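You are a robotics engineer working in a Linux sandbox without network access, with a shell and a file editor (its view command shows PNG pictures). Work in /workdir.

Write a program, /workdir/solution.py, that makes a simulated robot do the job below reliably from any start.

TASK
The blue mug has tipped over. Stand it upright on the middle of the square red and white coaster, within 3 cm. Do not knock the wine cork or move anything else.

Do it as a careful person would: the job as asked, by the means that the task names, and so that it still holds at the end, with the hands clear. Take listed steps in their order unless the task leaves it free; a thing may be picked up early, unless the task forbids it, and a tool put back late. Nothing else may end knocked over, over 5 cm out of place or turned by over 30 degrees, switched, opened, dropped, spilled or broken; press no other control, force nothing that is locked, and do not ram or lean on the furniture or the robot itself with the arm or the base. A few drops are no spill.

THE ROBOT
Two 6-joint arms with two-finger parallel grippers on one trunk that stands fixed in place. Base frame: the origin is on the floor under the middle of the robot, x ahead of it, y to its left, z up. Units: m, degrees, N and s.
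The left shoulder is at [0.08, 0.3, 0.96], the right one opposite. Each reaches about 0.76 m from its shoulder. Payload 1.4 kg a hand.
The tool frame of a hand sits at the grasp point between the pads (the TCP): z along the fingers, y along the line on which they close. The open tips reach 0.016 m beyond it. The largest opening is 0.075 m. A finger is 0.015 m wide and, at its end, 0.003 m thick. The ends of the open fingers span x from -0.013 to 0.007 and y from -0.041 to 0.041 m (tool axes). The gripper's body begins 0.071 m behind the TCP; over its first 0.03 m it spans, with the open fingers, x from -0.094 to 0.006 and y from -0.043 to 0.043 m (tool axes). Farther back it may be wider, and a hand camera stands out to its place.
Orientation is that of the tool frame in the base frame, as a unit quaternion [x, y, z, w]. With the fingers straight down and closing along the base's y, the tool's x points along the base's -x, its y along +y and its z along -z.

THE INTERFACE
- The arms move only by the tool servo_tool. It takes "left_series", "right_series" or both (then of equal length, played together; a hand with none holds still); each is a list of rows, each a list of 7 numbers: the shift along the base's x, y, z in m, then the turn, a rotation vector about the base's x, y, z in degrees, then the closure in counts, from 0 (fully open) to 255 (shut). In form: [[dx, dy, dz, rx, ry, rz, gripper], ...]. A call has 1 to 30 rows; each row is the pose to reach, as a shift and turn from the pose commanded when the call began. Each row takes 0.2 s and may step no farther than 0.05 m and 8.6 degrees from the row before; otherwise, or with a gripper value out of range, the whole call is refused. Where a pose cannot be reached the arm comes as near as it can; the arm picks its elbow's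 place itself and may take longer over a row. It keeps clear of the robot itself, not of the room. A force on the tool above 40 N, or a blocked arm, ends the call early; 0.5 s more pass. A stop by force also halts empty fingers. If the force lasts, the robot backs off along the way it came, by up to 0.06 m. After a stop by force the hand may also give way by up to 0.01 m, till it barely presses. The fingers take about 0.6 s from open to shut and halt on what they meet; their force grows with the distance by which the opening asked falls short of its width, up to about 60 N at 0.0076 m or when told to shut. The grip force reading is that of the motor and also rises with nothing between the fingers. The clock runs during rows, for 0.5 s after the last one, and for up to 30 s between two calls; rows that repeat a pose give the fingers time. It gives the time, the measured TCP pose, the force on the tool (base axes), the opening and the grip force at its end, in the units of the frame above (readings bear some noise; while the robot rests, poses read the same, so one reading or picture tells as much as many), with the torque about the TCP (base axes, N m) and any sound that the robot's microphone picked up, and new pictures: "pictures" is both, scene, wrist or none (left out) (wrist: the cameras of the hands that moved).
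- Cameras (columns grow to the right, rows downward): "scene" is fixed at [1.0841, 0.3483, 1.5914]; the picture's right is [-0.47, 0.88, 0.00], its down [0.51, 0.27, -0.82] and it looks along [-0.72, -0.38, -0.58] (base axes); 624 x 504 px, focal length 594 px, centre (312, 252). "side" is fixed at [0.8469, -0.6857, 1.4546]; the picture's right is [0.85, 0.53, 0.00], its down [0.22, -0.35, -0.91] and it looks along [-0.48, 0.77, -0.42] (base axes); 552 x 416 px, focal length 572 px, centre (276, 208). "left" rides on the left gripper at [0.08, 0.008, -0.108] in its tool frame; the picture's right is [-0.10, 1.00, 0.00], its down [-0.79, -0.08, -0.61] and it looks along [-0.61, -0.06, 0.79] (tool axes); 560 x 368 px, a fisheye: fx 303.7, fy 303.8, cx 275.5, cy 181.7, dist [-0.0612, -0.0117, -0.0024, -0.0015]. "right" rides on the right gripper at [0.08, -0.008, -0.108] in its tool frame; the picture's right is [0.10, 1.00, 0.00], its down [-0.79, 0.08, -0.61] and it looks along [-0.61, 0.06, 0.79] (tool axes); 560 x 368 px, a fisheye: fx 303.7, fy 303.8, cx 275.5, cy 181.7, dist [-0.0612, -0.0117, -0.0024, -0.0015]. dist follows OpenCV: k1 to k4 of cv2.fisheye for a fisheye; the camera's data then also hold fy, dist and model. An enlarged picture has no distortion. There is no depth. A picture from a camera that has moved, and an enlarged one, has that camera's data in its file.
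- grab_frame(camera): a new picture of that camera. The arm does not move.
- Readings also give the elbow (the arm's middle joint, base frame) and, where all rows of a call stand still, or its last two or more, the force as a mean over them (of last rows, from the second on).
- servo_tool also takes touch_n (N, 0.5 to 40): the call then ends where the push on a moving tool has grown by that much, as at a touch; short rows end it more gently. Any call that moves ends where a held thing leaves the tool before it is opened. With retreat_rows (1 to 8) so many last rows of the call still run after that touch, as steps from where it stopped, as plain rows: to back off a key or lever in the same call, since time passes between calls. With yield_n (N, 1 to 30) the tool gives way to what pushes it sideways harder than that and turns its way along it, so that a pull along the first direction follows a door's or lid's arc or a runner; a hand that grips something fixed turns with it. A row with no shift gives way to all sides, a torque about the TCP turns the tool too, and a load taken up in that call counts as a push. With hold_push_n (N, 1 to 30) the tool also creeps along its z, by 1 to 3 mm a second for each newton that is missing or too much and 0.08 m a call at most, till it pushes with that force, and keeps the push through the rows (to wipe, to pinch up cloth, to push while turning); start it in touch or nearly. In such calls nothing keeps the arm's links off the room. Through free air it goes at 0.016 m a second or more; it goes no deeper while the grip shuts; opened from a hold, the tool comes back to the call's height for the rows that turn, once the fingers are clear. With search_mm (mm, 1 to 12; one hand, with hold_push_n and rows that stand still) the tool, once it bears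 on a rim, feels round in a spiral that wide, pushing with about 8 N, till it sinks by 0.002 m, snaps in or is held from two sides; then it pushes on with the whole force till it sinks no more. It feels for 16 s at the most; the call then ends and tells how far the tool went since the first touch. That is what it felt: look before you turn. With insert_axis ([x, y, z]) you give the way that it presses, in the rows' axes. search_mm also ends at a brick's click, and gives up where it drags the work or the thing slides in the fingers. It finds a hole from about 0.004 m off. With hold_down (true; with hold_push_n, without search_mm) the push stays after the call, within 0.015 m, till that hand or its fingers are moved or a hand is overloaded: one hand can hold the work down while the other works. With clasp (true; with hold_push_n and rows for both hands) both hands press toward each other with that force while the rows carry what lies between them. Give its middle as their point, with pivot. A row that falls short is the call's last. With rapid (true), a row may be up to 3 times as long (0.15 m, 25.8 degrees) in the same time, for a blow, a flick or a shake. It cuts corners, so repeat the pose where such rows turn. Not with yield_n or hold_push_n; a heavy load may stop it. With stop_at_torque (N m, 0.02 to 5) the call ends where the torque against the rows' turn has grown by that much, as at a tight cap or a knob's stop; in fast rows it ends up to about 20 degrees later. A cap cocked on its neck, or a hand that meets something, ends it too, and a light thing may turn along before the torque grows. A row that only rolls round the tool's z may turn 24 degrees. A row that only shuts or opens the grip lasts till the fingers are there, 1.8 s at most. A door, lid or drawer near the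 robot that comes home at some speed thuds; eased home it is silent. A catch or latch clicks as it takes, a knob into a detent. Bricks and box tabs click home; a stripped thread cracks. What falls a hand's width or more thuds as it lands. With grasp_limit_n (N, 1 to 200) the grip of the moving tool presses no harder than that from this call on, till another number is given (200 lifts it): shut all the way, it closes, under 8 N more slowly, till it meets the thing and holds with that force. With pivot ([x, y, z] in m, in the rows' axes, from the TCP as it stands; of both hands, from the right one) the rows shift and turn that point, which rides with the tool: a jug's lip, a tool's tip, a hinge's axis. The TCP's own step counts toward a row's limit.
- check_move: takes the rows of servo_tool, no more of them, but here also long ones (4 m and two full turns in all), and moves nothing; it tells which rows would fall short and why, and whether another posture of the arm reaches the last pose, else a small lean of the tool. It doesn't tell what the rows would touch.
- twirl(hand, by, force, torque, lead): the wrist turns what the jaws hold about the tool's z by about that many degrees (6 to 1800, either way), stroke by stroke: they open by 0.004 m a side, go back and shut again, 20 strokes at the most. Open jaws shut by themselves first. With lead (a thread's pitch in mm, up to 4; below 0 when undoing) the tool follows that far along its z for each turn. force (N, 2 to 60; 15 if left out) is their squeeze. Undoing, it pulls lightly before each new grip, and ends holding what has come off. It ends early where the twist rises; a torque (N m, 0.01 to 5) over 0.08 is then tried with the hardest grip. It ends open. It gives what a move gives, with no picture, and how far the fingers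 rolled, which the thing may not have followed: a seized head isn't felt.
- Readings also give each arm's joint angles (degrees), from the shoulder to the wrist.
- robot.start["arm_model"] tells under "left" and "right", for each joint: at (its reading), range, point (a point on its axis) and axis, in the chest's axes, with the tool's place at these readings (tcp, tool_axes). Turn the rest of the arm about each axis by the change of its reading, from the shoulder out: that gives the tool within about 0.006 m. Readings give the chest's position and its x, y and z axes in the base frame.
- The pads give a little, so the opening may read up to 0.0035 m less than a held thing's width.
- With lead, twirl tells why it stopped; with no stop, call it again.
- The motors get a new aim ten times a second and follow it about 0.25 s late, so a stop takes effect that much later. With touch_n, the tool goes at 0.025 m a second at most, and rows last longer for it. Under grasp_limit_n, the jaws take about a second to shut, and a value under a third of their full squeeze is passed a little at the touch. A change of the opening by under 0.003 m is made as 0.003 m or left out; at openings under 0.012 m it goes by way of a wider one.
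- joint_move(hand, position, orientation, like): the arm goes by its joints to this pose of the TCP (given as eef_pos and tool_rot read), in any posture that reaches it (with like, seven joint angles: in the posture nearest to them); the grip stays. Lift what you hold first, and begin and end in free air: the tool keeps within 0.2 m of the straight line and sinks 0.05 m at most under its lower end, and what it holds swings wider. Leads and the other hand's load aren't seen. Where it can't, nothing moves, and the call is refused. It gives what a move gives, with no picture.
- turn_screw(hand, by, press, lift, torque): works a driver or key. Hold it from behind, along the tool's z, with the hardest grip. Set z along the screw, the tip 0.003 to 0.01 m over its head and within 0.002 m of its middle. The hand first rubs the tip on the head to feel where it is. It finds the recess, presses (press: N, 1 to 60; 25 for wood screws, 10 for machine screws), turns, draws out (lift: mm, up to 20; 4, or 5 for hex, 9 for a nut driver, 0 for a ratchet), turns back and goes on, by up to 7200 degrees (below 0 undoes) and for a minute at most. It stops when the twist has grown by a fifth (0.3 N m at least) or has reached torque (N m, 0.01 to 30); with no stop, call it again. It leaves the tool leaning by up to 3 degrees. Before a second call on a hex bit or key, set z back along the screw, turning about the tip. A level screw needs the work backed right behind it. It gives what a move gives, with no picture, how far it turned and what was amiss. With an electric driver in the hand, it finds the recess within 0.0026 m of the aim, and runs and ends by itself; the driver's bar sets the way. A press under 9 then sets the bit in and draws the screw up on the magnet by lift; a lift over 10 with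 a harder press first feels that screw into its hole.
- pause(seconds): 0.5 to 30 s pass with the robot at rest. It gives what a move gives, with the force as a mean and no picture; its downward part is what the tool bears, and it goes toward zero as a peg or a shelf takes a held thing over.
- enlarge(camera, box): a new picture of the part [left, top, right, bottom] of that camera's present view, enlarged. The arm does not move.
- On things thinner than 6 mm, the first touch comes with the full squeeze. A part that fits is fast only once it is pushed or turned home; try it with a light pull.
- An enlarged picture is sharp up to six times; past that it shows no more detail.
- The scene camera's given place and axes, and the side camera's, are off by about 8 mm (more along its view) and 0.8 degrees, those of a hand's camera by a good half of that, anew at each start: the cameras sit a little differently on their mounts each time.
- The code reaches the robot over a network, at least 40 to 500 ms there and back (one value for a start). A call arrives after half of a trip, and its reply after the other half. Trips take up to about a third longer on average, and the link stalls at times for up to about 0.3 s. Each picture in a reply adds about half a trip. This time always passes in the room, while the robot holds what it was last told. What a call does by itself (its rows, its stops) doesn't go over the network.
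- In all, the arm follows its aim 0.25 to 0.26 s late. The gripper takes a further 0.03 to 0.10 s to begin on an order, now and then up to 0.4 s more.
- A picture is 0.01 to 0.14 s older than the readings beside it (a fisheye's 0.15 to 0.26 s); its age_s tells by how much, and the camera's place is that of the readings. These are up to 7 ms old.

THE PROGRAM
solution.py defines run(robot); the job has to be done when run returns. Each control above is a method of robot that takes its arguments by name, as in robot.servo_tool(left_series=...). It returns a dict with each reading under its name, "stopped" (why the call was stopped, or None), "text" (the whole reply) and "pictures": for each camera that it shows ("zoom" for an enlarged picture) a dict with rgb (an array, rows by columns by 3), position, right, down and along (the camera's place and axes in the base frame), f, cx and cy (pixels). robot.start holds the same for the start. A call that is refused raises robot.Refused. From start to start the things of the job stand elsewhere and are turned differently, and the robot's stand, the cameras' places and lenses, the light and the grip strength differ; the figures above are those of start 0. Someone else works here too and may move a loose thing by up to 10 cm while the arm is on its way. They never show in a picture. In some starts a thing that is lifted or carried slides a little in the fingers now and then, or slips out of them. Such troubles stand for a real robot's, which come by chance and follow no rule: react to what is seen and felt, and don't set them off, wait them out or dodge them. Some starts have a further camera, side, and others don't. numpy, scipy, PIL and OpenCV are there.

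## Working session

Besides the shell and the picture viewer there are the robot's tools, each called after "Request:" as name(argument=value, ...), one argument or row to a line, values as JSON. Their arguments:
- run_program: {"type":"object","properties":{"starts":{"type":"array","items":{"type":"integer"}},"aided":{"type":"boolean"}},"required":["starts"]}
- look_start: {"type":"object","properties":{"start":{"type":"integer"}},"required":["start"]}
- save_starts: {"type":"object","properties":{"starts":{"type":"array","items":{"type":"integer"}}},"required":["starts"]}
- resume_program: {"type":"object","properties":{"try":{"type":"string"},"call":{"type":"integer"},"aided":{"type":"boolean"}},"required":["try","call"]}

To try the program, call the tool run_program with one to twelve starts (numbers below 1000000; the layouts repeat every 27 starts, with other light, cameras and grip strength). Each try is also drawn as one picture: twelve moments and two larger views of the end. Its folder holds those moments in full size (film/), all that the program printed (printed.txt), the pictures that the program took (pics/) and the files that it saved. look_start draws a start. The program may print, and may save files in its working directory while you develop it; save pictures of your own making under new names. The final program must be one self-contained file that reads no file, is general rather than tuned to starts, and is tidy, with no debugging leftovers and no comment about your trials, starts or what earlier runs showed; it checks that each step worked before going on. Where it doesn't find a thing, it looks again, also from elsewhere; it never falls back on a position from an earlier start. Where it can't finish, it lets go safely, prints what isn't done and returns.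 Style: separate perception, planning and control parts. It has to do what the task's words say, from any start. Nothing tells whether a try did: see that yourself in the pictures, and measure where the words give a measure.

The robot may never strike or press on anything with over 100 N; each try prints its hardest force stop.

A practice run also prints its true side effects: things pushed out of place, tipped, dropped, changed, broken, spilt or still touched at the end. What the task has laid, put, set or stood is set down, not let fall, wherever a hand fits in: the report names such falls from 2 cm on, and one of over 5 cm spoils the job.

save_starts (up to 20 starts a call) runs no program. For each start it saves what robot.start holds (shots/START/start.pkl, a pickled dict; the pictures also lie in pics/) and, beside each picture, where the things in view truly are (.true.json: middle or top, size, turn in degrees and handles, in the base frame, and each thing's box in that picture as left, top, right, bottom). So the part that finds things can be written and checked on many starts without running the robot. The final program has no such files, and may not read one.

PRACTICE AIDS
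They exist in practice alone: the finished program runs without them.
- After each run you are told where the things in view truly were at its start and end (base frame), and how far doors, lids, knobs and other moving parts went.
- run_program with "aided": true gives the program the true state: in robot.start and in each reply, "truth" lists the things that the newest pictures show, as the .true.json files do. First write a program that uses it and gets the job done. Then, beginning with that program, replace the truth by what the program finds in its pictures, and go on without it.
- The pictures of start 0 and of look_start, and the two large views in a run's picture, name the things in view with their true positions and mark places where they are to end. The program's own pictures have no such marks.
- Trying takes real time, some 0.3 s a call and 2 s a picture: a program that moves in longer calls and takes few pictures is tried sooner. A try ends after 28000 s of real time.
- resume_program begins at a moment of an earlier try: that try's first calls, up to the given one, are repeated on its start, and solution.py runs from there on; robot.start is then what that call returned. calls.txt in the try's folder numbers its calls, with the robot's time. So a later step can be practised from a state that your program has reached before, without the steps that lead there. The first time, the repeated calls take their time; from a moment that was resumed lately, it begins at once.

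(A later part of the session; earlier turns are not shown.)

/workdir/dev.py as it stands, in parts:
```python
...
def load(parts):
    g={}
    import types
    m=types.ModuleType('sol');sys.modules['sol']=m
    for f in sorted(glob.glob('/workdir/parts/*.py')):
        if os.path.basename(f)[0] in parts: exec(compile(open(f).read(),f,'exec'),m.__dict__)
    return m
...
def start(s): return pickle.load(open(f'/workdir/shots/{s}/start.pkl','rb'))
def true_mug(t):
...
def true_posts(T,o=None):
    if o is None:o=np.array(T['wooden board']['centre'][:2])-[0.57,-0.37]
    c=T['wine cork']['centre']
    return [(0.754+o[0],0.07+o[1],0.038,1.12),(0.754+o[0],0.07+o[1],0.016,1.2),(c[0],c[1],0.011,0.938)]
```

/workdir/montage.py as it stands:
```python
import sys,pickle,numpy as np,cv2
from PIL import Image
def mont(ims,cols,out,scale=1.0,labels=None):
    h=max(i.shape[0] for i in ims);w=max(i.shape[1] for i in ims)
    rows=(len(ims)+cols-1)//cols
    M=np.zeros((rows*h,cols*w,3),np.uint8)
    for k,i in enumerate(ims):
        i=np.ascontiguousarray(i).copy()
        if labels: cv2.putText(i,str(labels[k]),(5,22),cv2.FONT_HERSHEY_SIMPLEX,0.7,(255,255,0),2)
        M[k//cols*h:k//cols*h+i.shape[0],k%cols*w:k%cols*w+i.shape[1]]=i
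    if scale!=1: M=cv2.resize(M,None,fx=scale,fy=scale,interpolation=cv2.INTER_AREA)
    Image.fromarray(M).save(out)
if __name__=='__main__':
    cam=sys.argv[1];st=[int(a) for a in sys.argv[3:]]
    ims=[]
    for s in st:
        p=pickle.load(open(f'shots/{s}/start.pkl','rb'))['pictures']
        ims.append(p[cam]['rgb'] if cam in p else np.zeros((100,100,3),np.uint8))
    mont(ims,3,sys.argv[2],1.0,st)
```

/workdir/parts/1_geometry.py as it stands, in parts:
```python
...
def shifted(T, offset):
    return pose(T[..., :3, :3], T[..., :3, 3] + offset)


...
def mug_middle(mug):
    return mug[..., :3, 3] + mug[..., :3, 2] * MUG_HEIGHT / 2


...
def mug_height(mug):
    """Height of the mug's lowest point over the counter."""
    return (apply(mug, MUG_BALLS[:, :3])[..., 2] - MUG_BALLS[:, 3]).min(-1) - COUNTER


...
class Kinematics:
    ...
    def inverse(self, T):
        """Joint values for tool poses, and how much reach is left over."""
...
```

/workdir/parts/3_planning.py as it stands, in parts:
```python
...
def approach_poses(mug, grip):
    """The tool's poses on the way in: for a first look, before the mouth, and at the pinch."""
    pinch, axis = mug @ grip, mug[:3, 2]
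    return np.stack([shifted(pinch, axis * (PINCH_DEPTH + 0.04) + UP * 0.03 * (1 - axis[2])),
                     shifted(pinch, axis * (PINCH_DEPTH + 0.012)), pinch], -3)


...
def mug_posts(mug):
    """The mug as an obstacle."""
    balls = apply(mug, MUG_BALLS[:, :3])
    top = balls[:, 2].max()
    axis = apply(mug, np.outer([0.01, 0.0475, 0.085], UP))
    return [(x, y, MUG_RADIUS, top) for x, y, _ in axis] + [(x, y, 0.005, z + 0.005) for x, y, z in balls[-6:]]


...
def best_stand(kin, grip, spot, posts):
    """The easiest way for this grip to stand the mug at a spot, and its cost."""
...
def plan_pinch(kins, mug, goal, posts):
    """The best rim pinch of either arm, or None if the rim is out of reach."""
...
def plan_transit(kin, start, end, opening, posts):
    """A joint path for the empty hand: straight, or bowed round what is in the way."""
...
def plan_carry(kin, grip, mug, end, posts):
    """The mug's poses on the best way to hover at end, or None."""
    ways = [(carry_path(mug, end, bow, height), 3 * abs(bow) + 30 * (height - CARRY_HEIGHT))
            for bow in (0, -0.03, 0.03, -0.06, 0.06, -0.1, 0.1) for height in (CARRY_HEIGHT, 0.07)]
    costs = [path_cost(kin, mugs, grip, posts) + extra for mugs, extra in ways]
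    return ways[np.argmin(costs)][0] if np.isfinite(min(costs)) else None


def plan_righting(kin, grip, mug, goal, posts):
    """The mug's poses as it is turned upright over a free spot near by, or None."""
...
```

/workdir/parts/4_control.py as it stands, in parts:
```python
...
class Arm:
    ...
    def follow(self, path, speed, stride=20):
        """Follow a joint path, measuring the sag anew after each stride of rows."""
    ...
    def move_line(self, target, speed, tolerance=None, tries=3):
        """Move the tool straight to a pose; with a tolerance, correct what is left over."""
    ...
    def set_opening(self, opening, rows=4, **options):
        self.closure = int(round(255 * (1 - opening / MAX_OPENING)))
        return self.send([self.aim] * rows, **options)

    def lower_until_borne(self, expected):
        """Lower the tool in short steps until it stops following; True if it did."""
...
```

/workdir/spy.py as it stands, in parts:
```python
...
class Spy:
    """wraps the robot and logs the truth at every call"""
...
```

View /workdir/v/a.png

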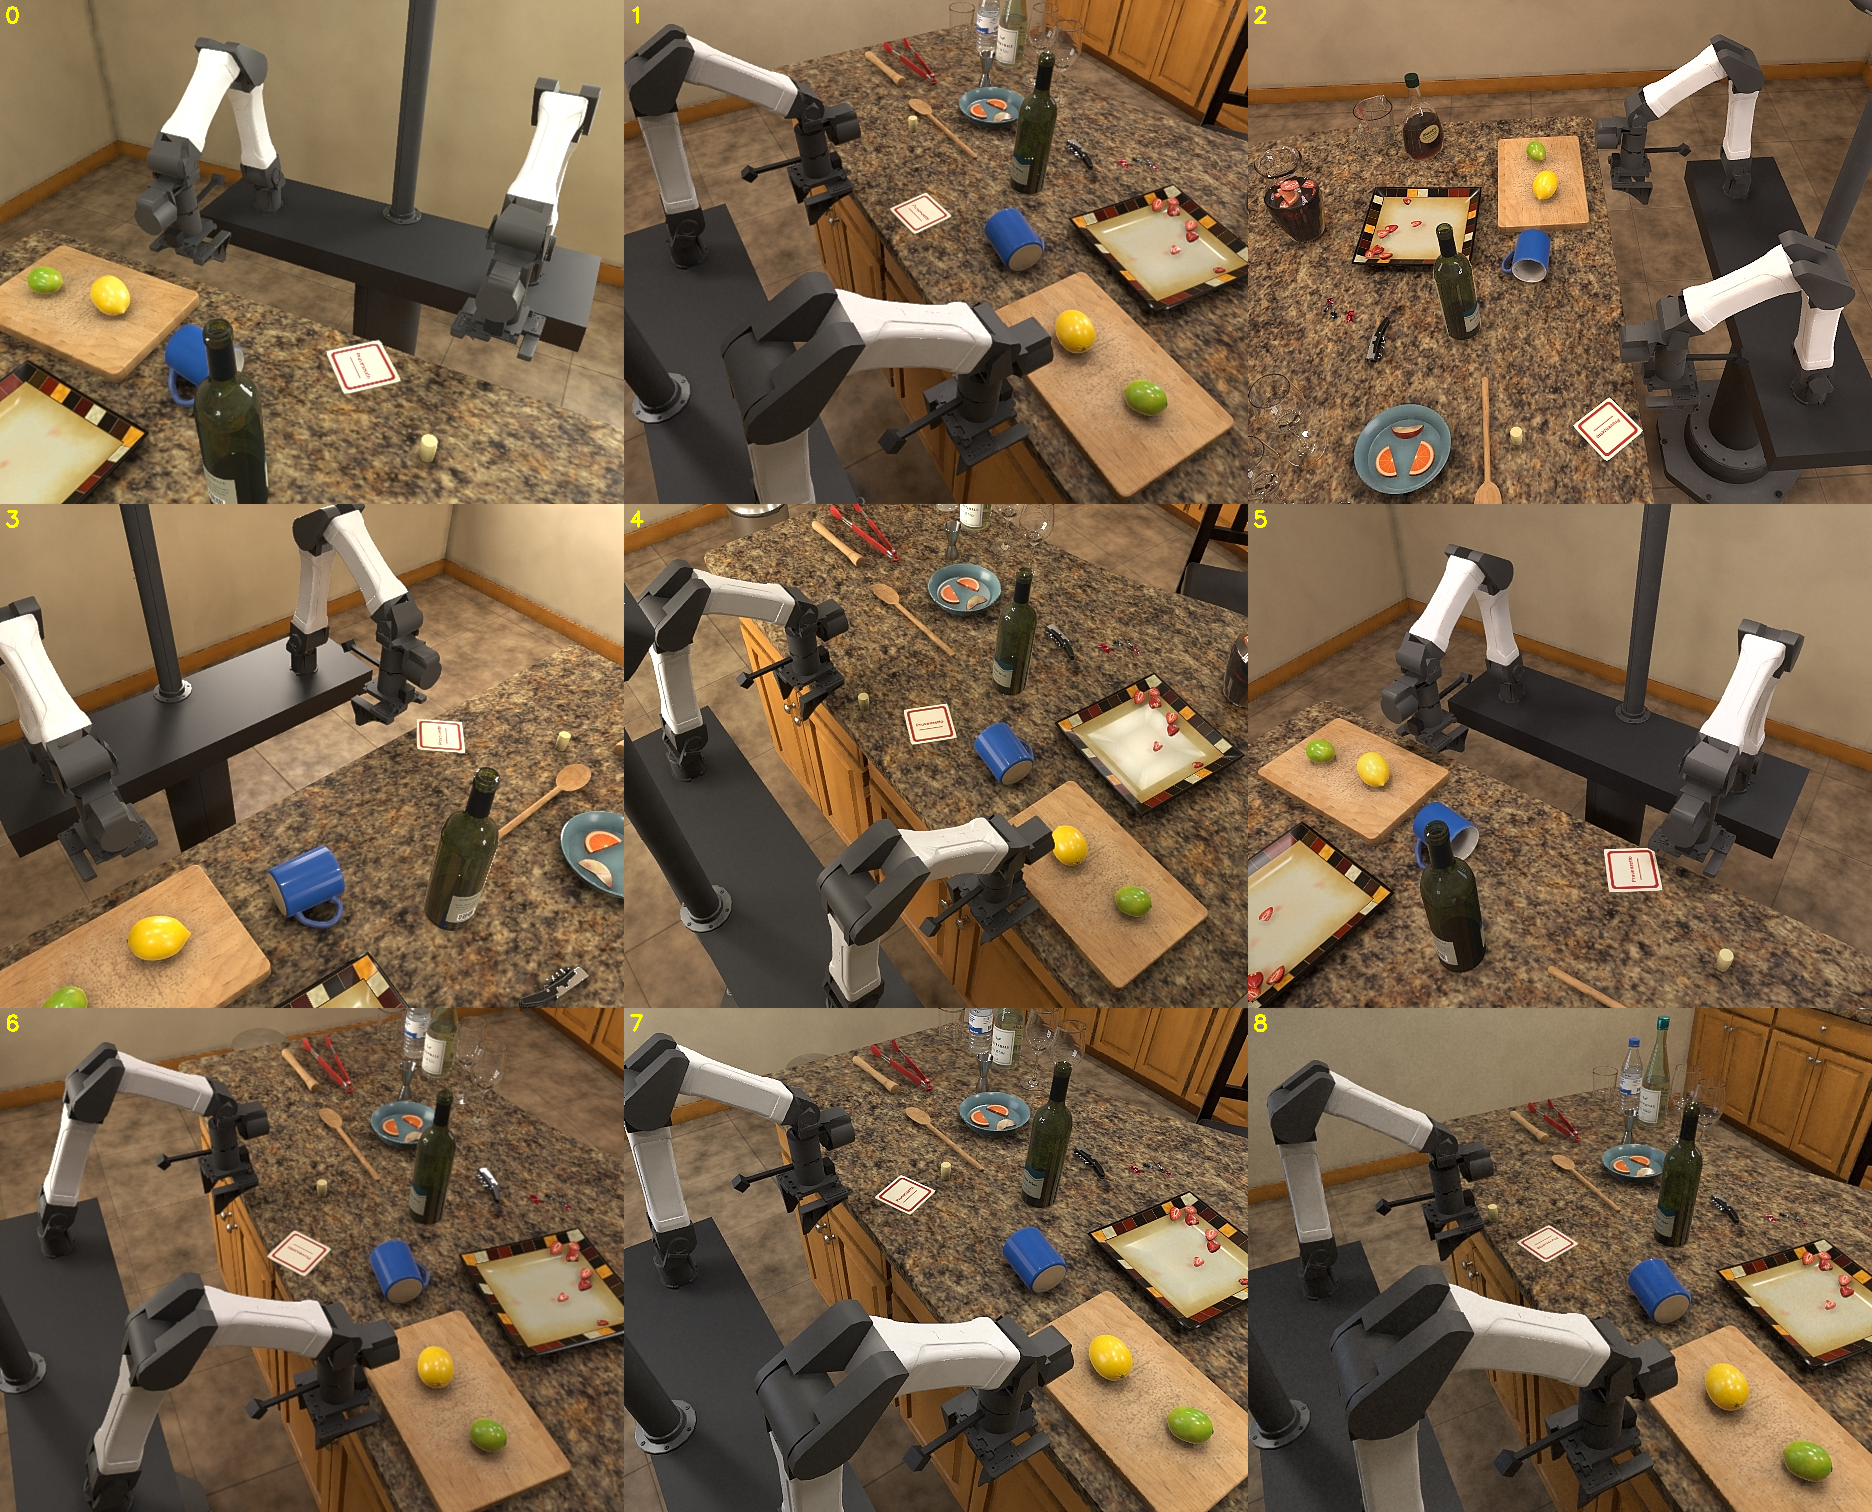

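View /workdir/v/b.png

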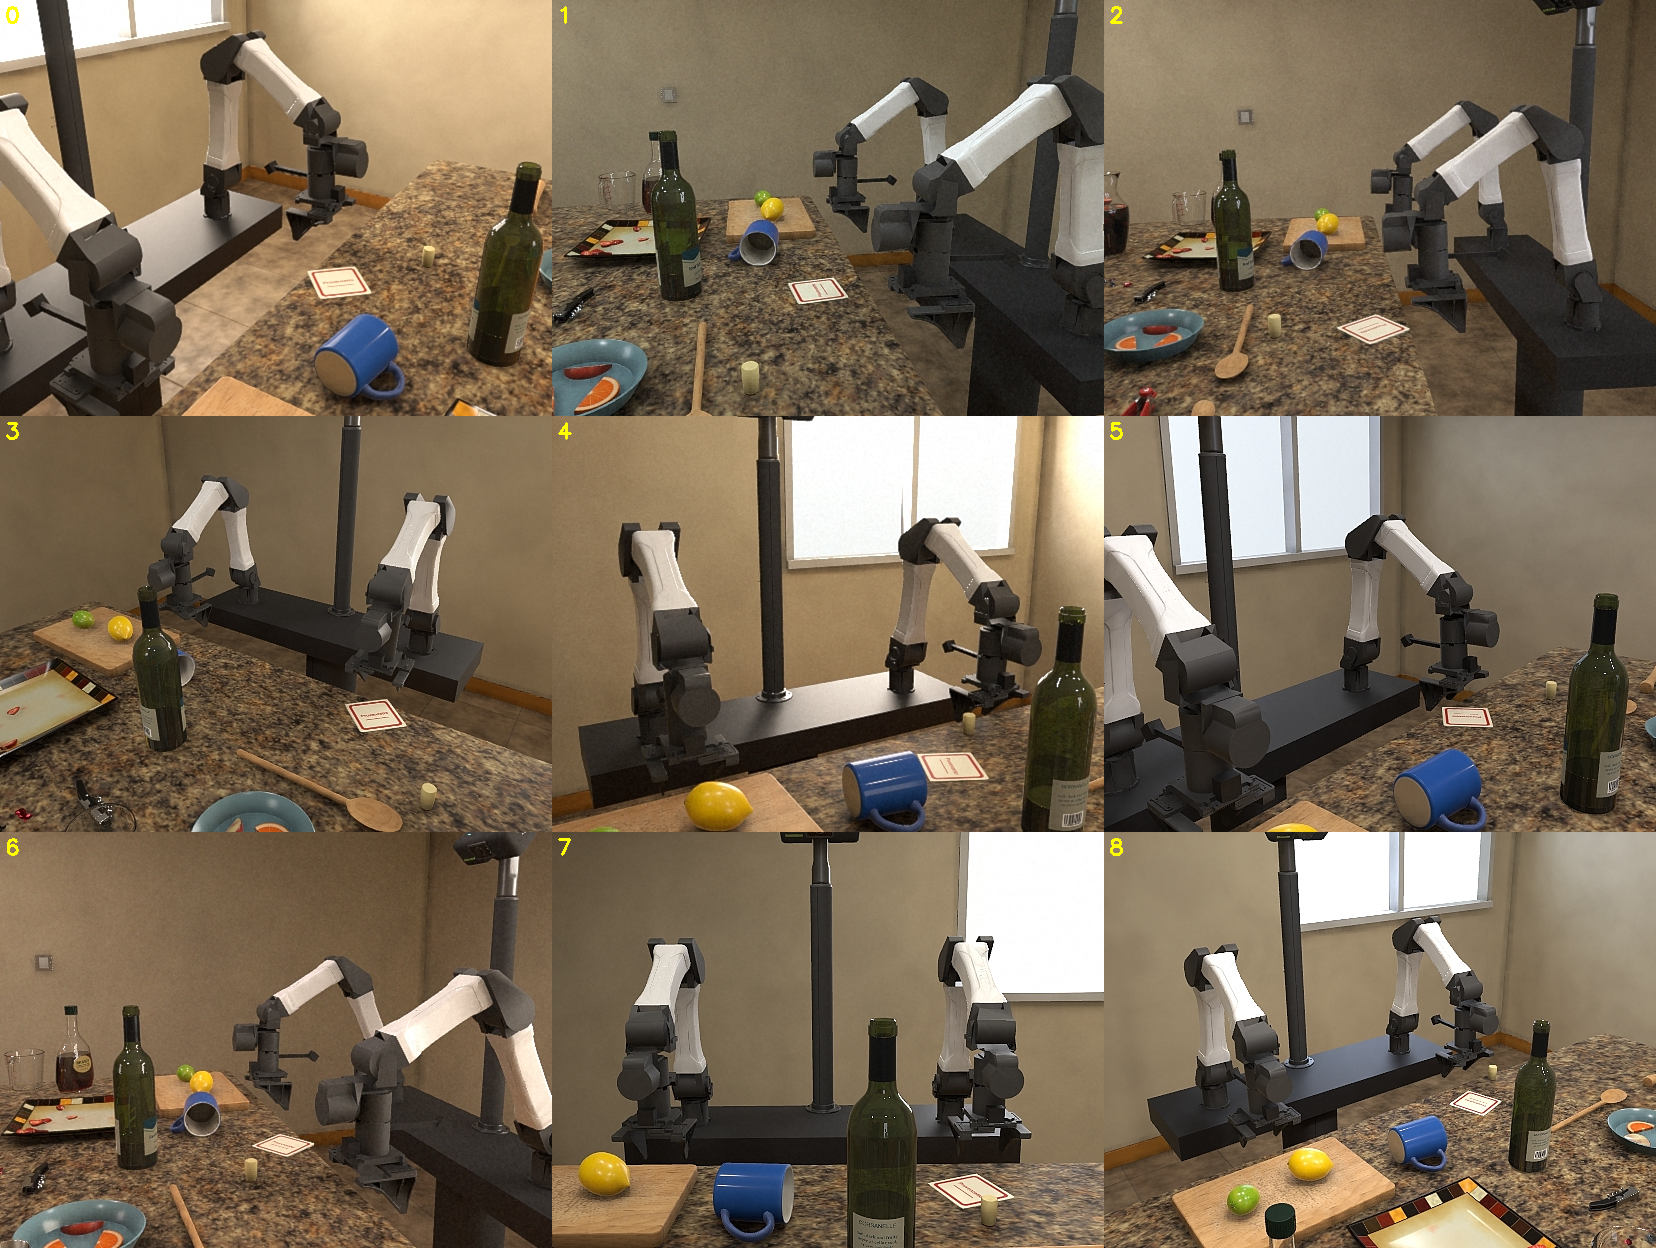

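View /workdir/runs/008_start16/film.png

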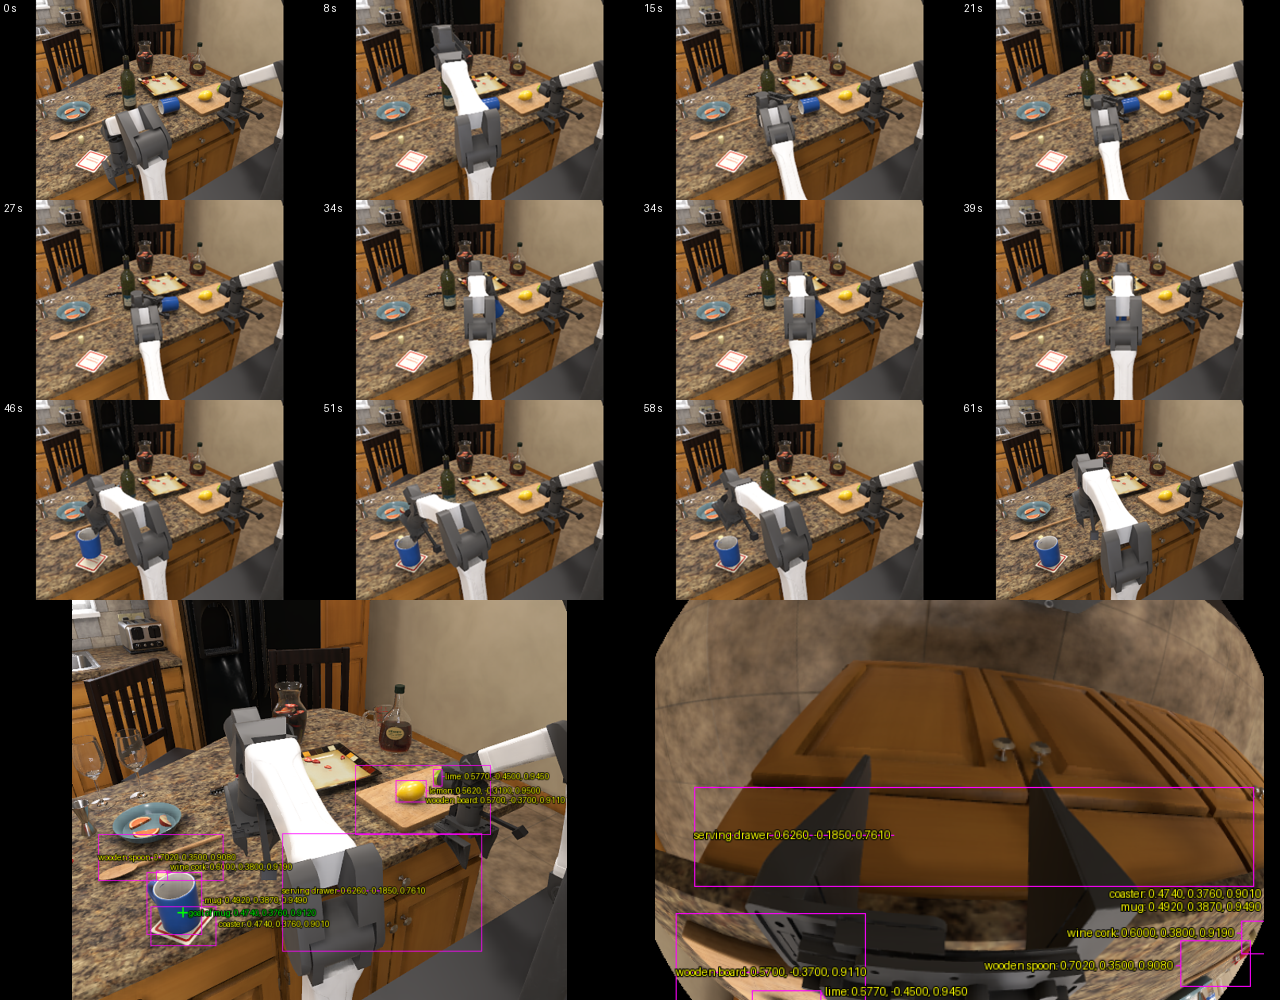

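```bash
cd /workdir && df -h . | tail -1 && cat > solution.py <<'EOF'
import sys; sys.path.insert(0,'/workdir')
from spy import *
S=load('0134')
def run(robot):
    robot=Spy(robot);D=[]
    try: job(robot,D)
    finally: pickle.dump(D,open('data.pkl','wb'))
def lookout(kin,t):
    return np.array([np.arctan2(t[1]-kin.base[1],t[0]-kin.base[0]),*np.radians([0,-27,81,0,0])])
def job(robot,D):
    arms={h:S.Arm(robot,h) for h in S.HANDS};kins={h:a.kin for h,a in arms.items()}
    o=np.array(robot.T['wooden board']['centre'][:2])-[0.57,-0.37]
    W=lambda:(true_mug(robot.T['mug']),np.array(robot.T['coaster']['centre'][:2]),true_posts(robot.T,o))
    def proj(p,X):
        d=np.array(X)-p['position'];c=np.array([d@p['right'],d@p['down'],d@p['along']])
        if p.get('model')=='fisheye':
            r=np.hypot(*c[:2]);th=np.arctan2(r,c[2]);k=p['dist'];td=th*(1+k[0]*th**2+k[1]*th**4+k[2]*th**6+k[3]*th**8)
            return np.array([p['cx'],p['cy']])+c[:2]/r*td*p['f'],np.linalg.norm(d)
        return np.array([p['cx'],p['cy']])+c[:2]/c[2]*p['f'],np.linalg.norm(d)
    def snap(tag,cams=('scene','side','left','right'),zoom=()):
        P={}
        for c in cams:
            if c=='side' and 'side' not in robot.start['pictures']:continue
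            r=robot.grab_frame(camera=c);P[c]=r['pictures'][c]
            if c in zoom:
                uv,d=proj(P[c],S.mug_middle(W()[0]));h,w=P[c]['rgb'].shape[:2];s=0.13/d*P[c]['f']
                b=[int(max(0,uv[0]-s)),int(max(0,uv[1]-s)),int(min(w,uv[0]+s)),int(min(h,uv[1]+s))]
                if b[2]-b[0]>20 and b[3]-b[1]>20: P[c+'_zoom']=robot.enlarge(camera=c,box=b)['pictures']['zoom']
        D.append(dict(tag=tag,pics=P,truth=dict(robot.T),reply={k:v for k,v in arms['left'].reply.items() if k not in('text','pictures')},q={h:a.q for h,a in arms.items()},tool={h:a.tool for h,a in arms.items()},opening={h:a.opening for h,a in arms.items()}))
    D.append(dict(tag='start',pics=robot.start['pictures'],truth=dict(robot.T),start={k:v for k,v in robot.start.items() if k!='pictures'},q={h:a.q for h,a in arms.items()},tool={h:a.tool for h,a in arms.items()},opening={h:a.opening for h,a in arms.items()}))
    M,goal,posts=W();mid=(M[:2,3]+goal)/2
    for h in('right','left'):
        a=arms[h];a.move_line(S.shifted(a.tool,S.UP*0.07),0.12)
        a.follow(S.plan_transit(a.kin,a.q,lookout(a.kin,mid),0.075,posts),0.2)
    snap('lookout',zoom=('scene','side','left','right'))
    M,goal,posts=W();p=S.plan_pinch(kins,M,goal,posts)
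    a.closure=92;A=S.approach_poses(M,p.grip)
    a.follow(S.plan_transit(a.kin,a.q,a.kin.inverse(A[0])[0],0.048,posts+S.mug_posts(M)),0.15);snap('look',('left','right'))
    if S.gap(W()[0],M)[0]>0.01:return
    a.move_line(A[1],0.06,0.003);snap('near',('left',))
    if S.gap(W()[0],M)[0]>0.01:return
    a.move_line(A[2],0.04,0.003);snap('in',('left',))
    a.set_opening(0,5);snap('shut',('left',))
    a.move_line(S.shifted(a.tool,S.UP*0.035),0.06,0.005);snap('lift',zoom=('right',))
    M,goal,posts=W();G=np.linalg.inv(M)@a.tool
    r=S.plan_righting(a.kin,G,M,goal,posts)
    if r is None:
        print('no righting');a.lower_until_borne(0.03);a.set_opening(0.036);return
    for k,part in enumerate(np.array_split(r,2)):
        if not a.follow(a.kin.inverse(part@G)[0],0.08):return False
        snap('turn%d'%k,zoom=('scene','right') if k else ())
    for i in range(2):
        M,goal,posts=W();G=np.linalg.inv(M)@a.tool
        e,c=S.best_stand(a.kin,G,goal,posts);ca=S.plan_carry(a.kin,G,M,e,posts)
        if not a.follow(a.kin.inverse(ca@G)[0],0.08,10):return False
    snap('over',zoom=('scene','side','right'))
    ok=a.lower_until_borne(S.mug_height(W()[0]));snap('down',('left','right'))
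    a.set_opening(0.036)
    a.move_line(S.shifted(a.tool,S.UP*0.06),0.06);snap('up',('left',))
    M,goal,posts=W()
    a.follow(S.plan_transit(a.kin,a.q,lookout(a.kin,goal),0.075,posts+S.mug_posts(M)),0.15)
    snap('end',zoom=('scene','side','left','right'))
EOF
```

```text
/dev/vda        252G  1.8G   80G   3% /
```

Request:
run_program(
  starts=[17,18,19,20,21,22],
  aided=true,
)

```text
start 17: the program ran to its end; ended at 57 s after 70 calls; force stops 0; side effects: none; picture: runs/009_start17/film.png
truly, at the start (base frame, m): mug middle [0.618, -0.093, 0.931], turned -8.0 degrees; coaster middle [0.486, 0.069, 0.901], turned 172.0 degrees; wine cork middle [0.453, 0.171, 0.919], turned -167.0 degrees; lemon middle [0.562, -0.31, 0.95], turned -112.0 degrees; wooden board middle [0.57, -0.37, 0.911], turned -90.0 degrees; lime middle [0.577, -0.45, 0.945], turned -62.0 degrees; serving drawer middle [0.626, -0.185, 0.761], slid to 0.0 (shut 0.0, open 0.4); bar drawer middle [0.626, 0.5, 0.762], slid to 0.0 (shut 0.0, open 0.4); wooden spoon middle [0.702, 0.35, 0.908], turned 92.0 degrees
truly, at the end (base frame, m): mug middle [0.506, 0.06, 0.949], turned -27.0 degrees; coaster middle [0.486, 0.069, 0.901], turned 172.0 degrees; wine cork middle [0.453, 0.171, 0.919], turned -167.0 degrees; lemon middle [0.562, -0.31, 0.95], turned -112.0 degrees; wooden board middle [0.57, -0.37, 0.911], turned -90.0 degrees
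truly, parts that move: serving drawer slides from 0 (shut) to 400 (open) mm: 0 at the start, 0 to 0 on the way, 0 at the end; bar drawer slides from 0 (shut) to 400 (open) mm: 0 at the start, 0 to 0 on the way, 0 at the end; corkscrew worm turns from 0 (shut) to 90 (open) degrees: -0 at the start, -0 to -0 on the way, -0 at the end; corkscrew lever turns from 0 (shut) to 130 (open) degrees: 0 at the start, 0 to 0 on the way, 0 at the end
   !! MOVED mug [0.618, -0.093, 0.931] -8.0 89 -> [0.623, -0.096, 0.935] -7.0 91 call 22 tcp [0.6196, -0.0616, 0.9752]

start 18: the program ran to its end; ended at 79 s after 72 calls; force stops 0; side effects: none; picture: runs/009_start18/film.png
truly, at the start (base frame, m): mug middle [0.618, -0.043, 0.931], turned -8.0 degrees; coaster middle [0.536, 0.123, 0.901], turned -148.0 degrees; wine cork middle [0.556, 0.412, 0.919], turned -87.0 degrees; lemon middle [0.562, -0.26, 0.95], turned -112.0 degrees; wooden board middle [0.57, -0.32, 0.911], turned -90.0 degrees; lime middle [0.577, -0.4, 0.945], turned -62.0 degrees; serving drawer middle [0.626, -0.135, 0.761], slid to 0.0 (shut 0.0, open 0.4); wooden spoon middle [0.702, 0.4, 0.908], turned 92.0 degrees; bar drawer middle [0.626, 0.55, 0.762], slid to 0.0 (shut 0.0, open 0.4)
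truly, at the end (base frame, m): mug middle [0.554, 0.114, 0.949], turned -30.0 degrees; coaster middle [0.536, 0.123, 0.901], turned -148.0 degrees; wine cork middle [0.556, 0.412, 0.919], turned -87.0 degrees; lemon middle [0.562, -0.26, 0.95], turned -112.0 degrees; wooden board middle [0.57, -0.32, 0.911], turned -90.0 degrees; red wine bottle middle [0.754, 0.12, 1.049], turned -102.0 degrees; lime middle [0.577, -0.4, 0.945], turned -62.0 degrees
truly, parts that move: serving drawer slides from 0 (shut) to 400 (open) mm: 0 at the start, 0 to 0 on the way, 0 at the end; bar drawer slides from 0 (shut) to 400 (open) mm: 0 at the start, 0 to 0 on the way, 0 at the end; corkscrew worm turns from 0 (shut) to 90 (open) degrees: -0 at the start, -0 to -0 on the way, -0 at the end; corkscrew lever turns from 0 (shut) to 130 (open) degrees: 0 at the start, 0 to 0 on the way, 0 at the end
   !! MOVED mug [0.618, -0.043, 0.931] -8.0 89 -> [0.623, -0.045, 0.934] -10.0 90 call 22 tcp [0.6088, -0.0095, 0.9829]

start 19: the program ran to its end; ended at 85 s after 71 calls; force stops 0; side effects: none; picture: runs/009_start19/film.png
truly, at the start (base frame, m): mug middle [0.618, -0.143, 0.931], turned -8.0 degrees; coaster middle [0.468, 0.1, 0.901], turned 150.0 degrees; wine cork middle [0.442, 0.2, 0.919], turned -37.0 degrees; lemon middle [0.562, -0.36, 0.95], turned -112.0 degrees; wooden board middle [0.57, -0.42, 0.911], turned -90.0 degrees; lime middle [0.577, -0.5, 0.945], turned -62.0 degrees; serving drawer middle [0.626, -0.236, 0.761], slid to 0.0 (shut 0.0, open 0.4); bar drawer middle [0.626, 0.45, 0.762], slid to 0.0 (shut 0.0, open 0.4); wooden spoon middle [0.702, 0.3, 0.908], turned 92.0 degrees
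truly, at the end (base frame, m): mug middle [0.493, 0.09, 0.949], turned -29.0 degrees; coaster middle [0.471, 0.1, 0.901], turned 151.0 degrees; wine cork middle [0.442, 0.2, 0.919], turned -37.0 degrees; lemon middle [0.562, -0.36, 0.95], turned -112.0 degrees
truly, parts that move: serving drawer slides from 0 (shut) to 400 (open) mm: 0 at the start, 0 to 0 on the way, 0 at the end; bar drawer slides from 0 (shut) to 400 (open) mm: 0 at the start, 0 to 0 on the way, 0 at the end; corkscrew worm turns from 0 (shut) to 90 (open) degrees: -0 at the start, -0 to -0 on the way, -0 at the end; corkscrew lever turns from 0 (shut) to 130 (open) degrees: 0 at the start, 0 to 0 on the way, 0 at the end
   !! MOVED mug [0.618, -0.143, 0.931] -8.0 89 -> [0.631, -0.15, 0.939] -12.0 91 call 22 tcp [0.6072, -0.1106, 0.9916]

start 20: the program ran to its end; ended at 60 s after 73 calls; force stops 0; side effects: none; picture: runs/009_start20/film.png
truly, at the start (base frame, m): mug middle [0.618, -0.143, 0.931], turned -8.0 degrees; coaster middle [0.564, 0.029, 0.901], turned -32.0 degrees; wine cork middle [0.643, 0.169, 0.919], turned 152.0 degrees; lemon middle [0.562, -0.36, 0.95], turned -112.0 degrees; wooden board middle [0.57, -0.42, 0.911], turned -90.0 degrees; lime middle [0.577, -0.5, 0.945], turned -62.0 degrees; serving drawer middle [0.626, -0.236, 0.761], slid to 0.0 (shut 0.0, open 0.4); bar drawer middle [0.626, 0.45, 0.762], slid to 0.0 (shut 0.0, open 0.4); wooden spoon middle [0.702, 0.3, 0.908], turned 92.0 degrees
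truly, at the end (base frame, m): mug middle [0.587, 0.024, 0.949], turned -15.0 degrees; coaster middle [0.564, 0.029, 0.901], turned -32.0 degrees; wine cork middle [0.643, 0.169, 0.919], turned 152.0 degrees; lemon middle [0.562, -0.36, 0.95], turned -112.0 degrees; wooden board middle [0.57, -0.42, 0.911], turned -90.0 degrees
truly, parts that move: serving drawer slides from 0 (shut) to 400 (open) mm: 0 at the start, 0 to 0 on the way, 0 at the end; bar drawer slides from 0 (shut) to 400 (open) mm: 0 at the start, 0 to 0 on the way, 0 at the end; corkscrew worm turns from 0 (shut) to 90 (open) degrees: -0 at the start, -0 to -0 on the way, -0 at the end; corkscrew lever turns from 0 (shut) to 130 (open) degrees: 0 at the start, 0 to 0 on the way, 0 at the end
   !! MOVED mug [0.618, -0.143, 0.931] -8.0 89 -> [0.623, -0.145, 0.932] -4.0 89 call 23 tcp [0.6123, -0.1118, 0.9775]

start 21: the program ran to its end; ended at 86 s after 73 calls; force stops 0; side effects: none; picture: runs/009_start21/film.png
truly, at the start (base frame, m): mug middle [0.618, -0.143, 0.931], turned -8.0 degrees; coaster middle [0.5, 0.09, 0.901], turned 35.0 degrees; wine cork middle [0.474, 0.259, 0.919], turned -36.0 degrees; lemon middle [0.562, -0.36, 0.95], turned -112.0 degrees; wooden board middle [0.57, -0.42, 0.911], turned -90.0 degrees; lime middle [0.577, -0.5, 0.945], turned -62.0 degrees; serving drawer middle [0.626, -0.236, 0.761], slid to 0.0 (shut 0.0, open 0.4); bar drawer middle [0.626, 0.45, 0.762], slid to 0.0 (shut 0.0, open 0.4); wooden spoon middle [0.702, 0.3, 0.908], turned 92.0 degrees
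truly, at the end (base frame, m): mug middle [0.523, 0.086, 0.949], turned 0.0 degrees; coaster middle [0.5, 0.09, 0.901], turned 35.0 degrees; wine cork middle [0.474, 0.259, 0.919], turned -36.0 degrees; lemon middle [0.562, -0.36, 0.95], turned -112.0 degrees; wooden board middle [0.57, -0.42, 0.911], turned -90.0 degrees
truly, parts that move: serving drawer slides from 0 (shut) to 400 (open) mm: 0 at the start, 0 to 0 on the way, 0 at the end; bar drawer slides from 0 (shut) to 400 (open) mm: 0 at the start, 0 to 0 on the way, 0 at the end; corkscrew worm turns from 0 (shut) to 90 (open) degrees: -0 at the start, -0 to -0 on the way, -0 at the end; corkscrew lever turns from 0 (shut) to 130 (open) degrees: 0 at the start, 0 to 0 on the way, 0 at the end

start 22: the program ran to its end; ended at 79 s after 74 calls; force stops 0; side effects: none; picture: runs/009_start22/film.png
truly, at the start (base frame, m): mug middle [0.618, -0.043, 0.931], turned -8.0 degrees; coaster middle [0.45, 0.139, 0.901], turned 5.0 degrees; wine cork middle [0.559, 0.268, 0.919], turned -143.0 degrees; lemon middle [0.562, -0.26, 0.95], turned -112.0 degrees; wooden board middle [0.57, -0.32, 0.911], turned -90.0 degrees; lime middle [0.577, -0.4, 0.945], turned -62.0 degrees; serving drawer middle [0.626, -0.135, 0.761], slid to 0.0 (shut 0.0, open 0.4); wooden spoon middle [0.702, 0.4, 0.908], turned 92.0 degrees; bar drawer middle [0.626, 0.55, 0.762], slid to 0.0 (shut 0.0, open 0.4)
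truly, at the end (base frame, m): mug middle [0.484, 0.134, 0.949], turned 5.0 degrees; coaster middle [0.45, 0.139, 0.901], turned 5.0 degrees; wine cork middle [0.559, 0.268, 0.919], turned -143.0 degrees; lemon middle [0.562, -0.26, 0.95], turned -112.0 degrees; wooden board middle [0.57, -0.32, 0.911], turned -90.0 degrees; red wine bottle middle [0.754, 0.12, 1.049], turned -102.0 degrees; lime middle [0.577, -0.4, 0.945], turned -62.0 degrees
truly, parts that move: serving drawer slides from 0 (shut) to 400 (open) mm: 0 at the start, 0 to 0 on the way, 0 at the end; bar drawer slides from 0 (shut) to 400 (open) mm: 0 at the start, 0 to 0 on the way, 0 at the end; corkscrew worm turns from 0 (shut) to 90 (open) degrees: -0 at the start, -0 to -0 on the way, -0 at the end; corkscrew lever turns from 0 (shut) to 130 (open) degrees: 0 at the start, 0 to 0 on the way, 0 at the end
```

```bash
cd /workdir && cat > vd.py <<'EOF'
import sys,pickle,glob
from montage import mont
def data(s):
    return pickle.load(open(sorted(glob.glob(f'/workdir/runs/*_start{s}/data.pkl'))[-1],'rb'))
if __name__=='__main__':
    D=data(sys.argv[1]);want=sys.argv[3:]
    ims=[];lab=[]
    for w in want:
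        t,c=w.split(':')
        for d in D:
            if d['tag']==t and c in d['pics']: ims.append(d['pics'][c]['rgb']);lab.append(w)
    mont(ims,3,sys.argv[2],1.0,lab)
EOF
python3 vd.py 17 v/a.png lookout:left lookout:right look:right look:left near:left in:left shut:left turn1:left over:left turn1:right over:right up:left
python3 vd.py 18 v/b.png lookout:left_zoom lookout:right_zoom lookout:scene_zoom end:left_zoom end:right_zoom end:side_zoom
```

```text
(no output)
```

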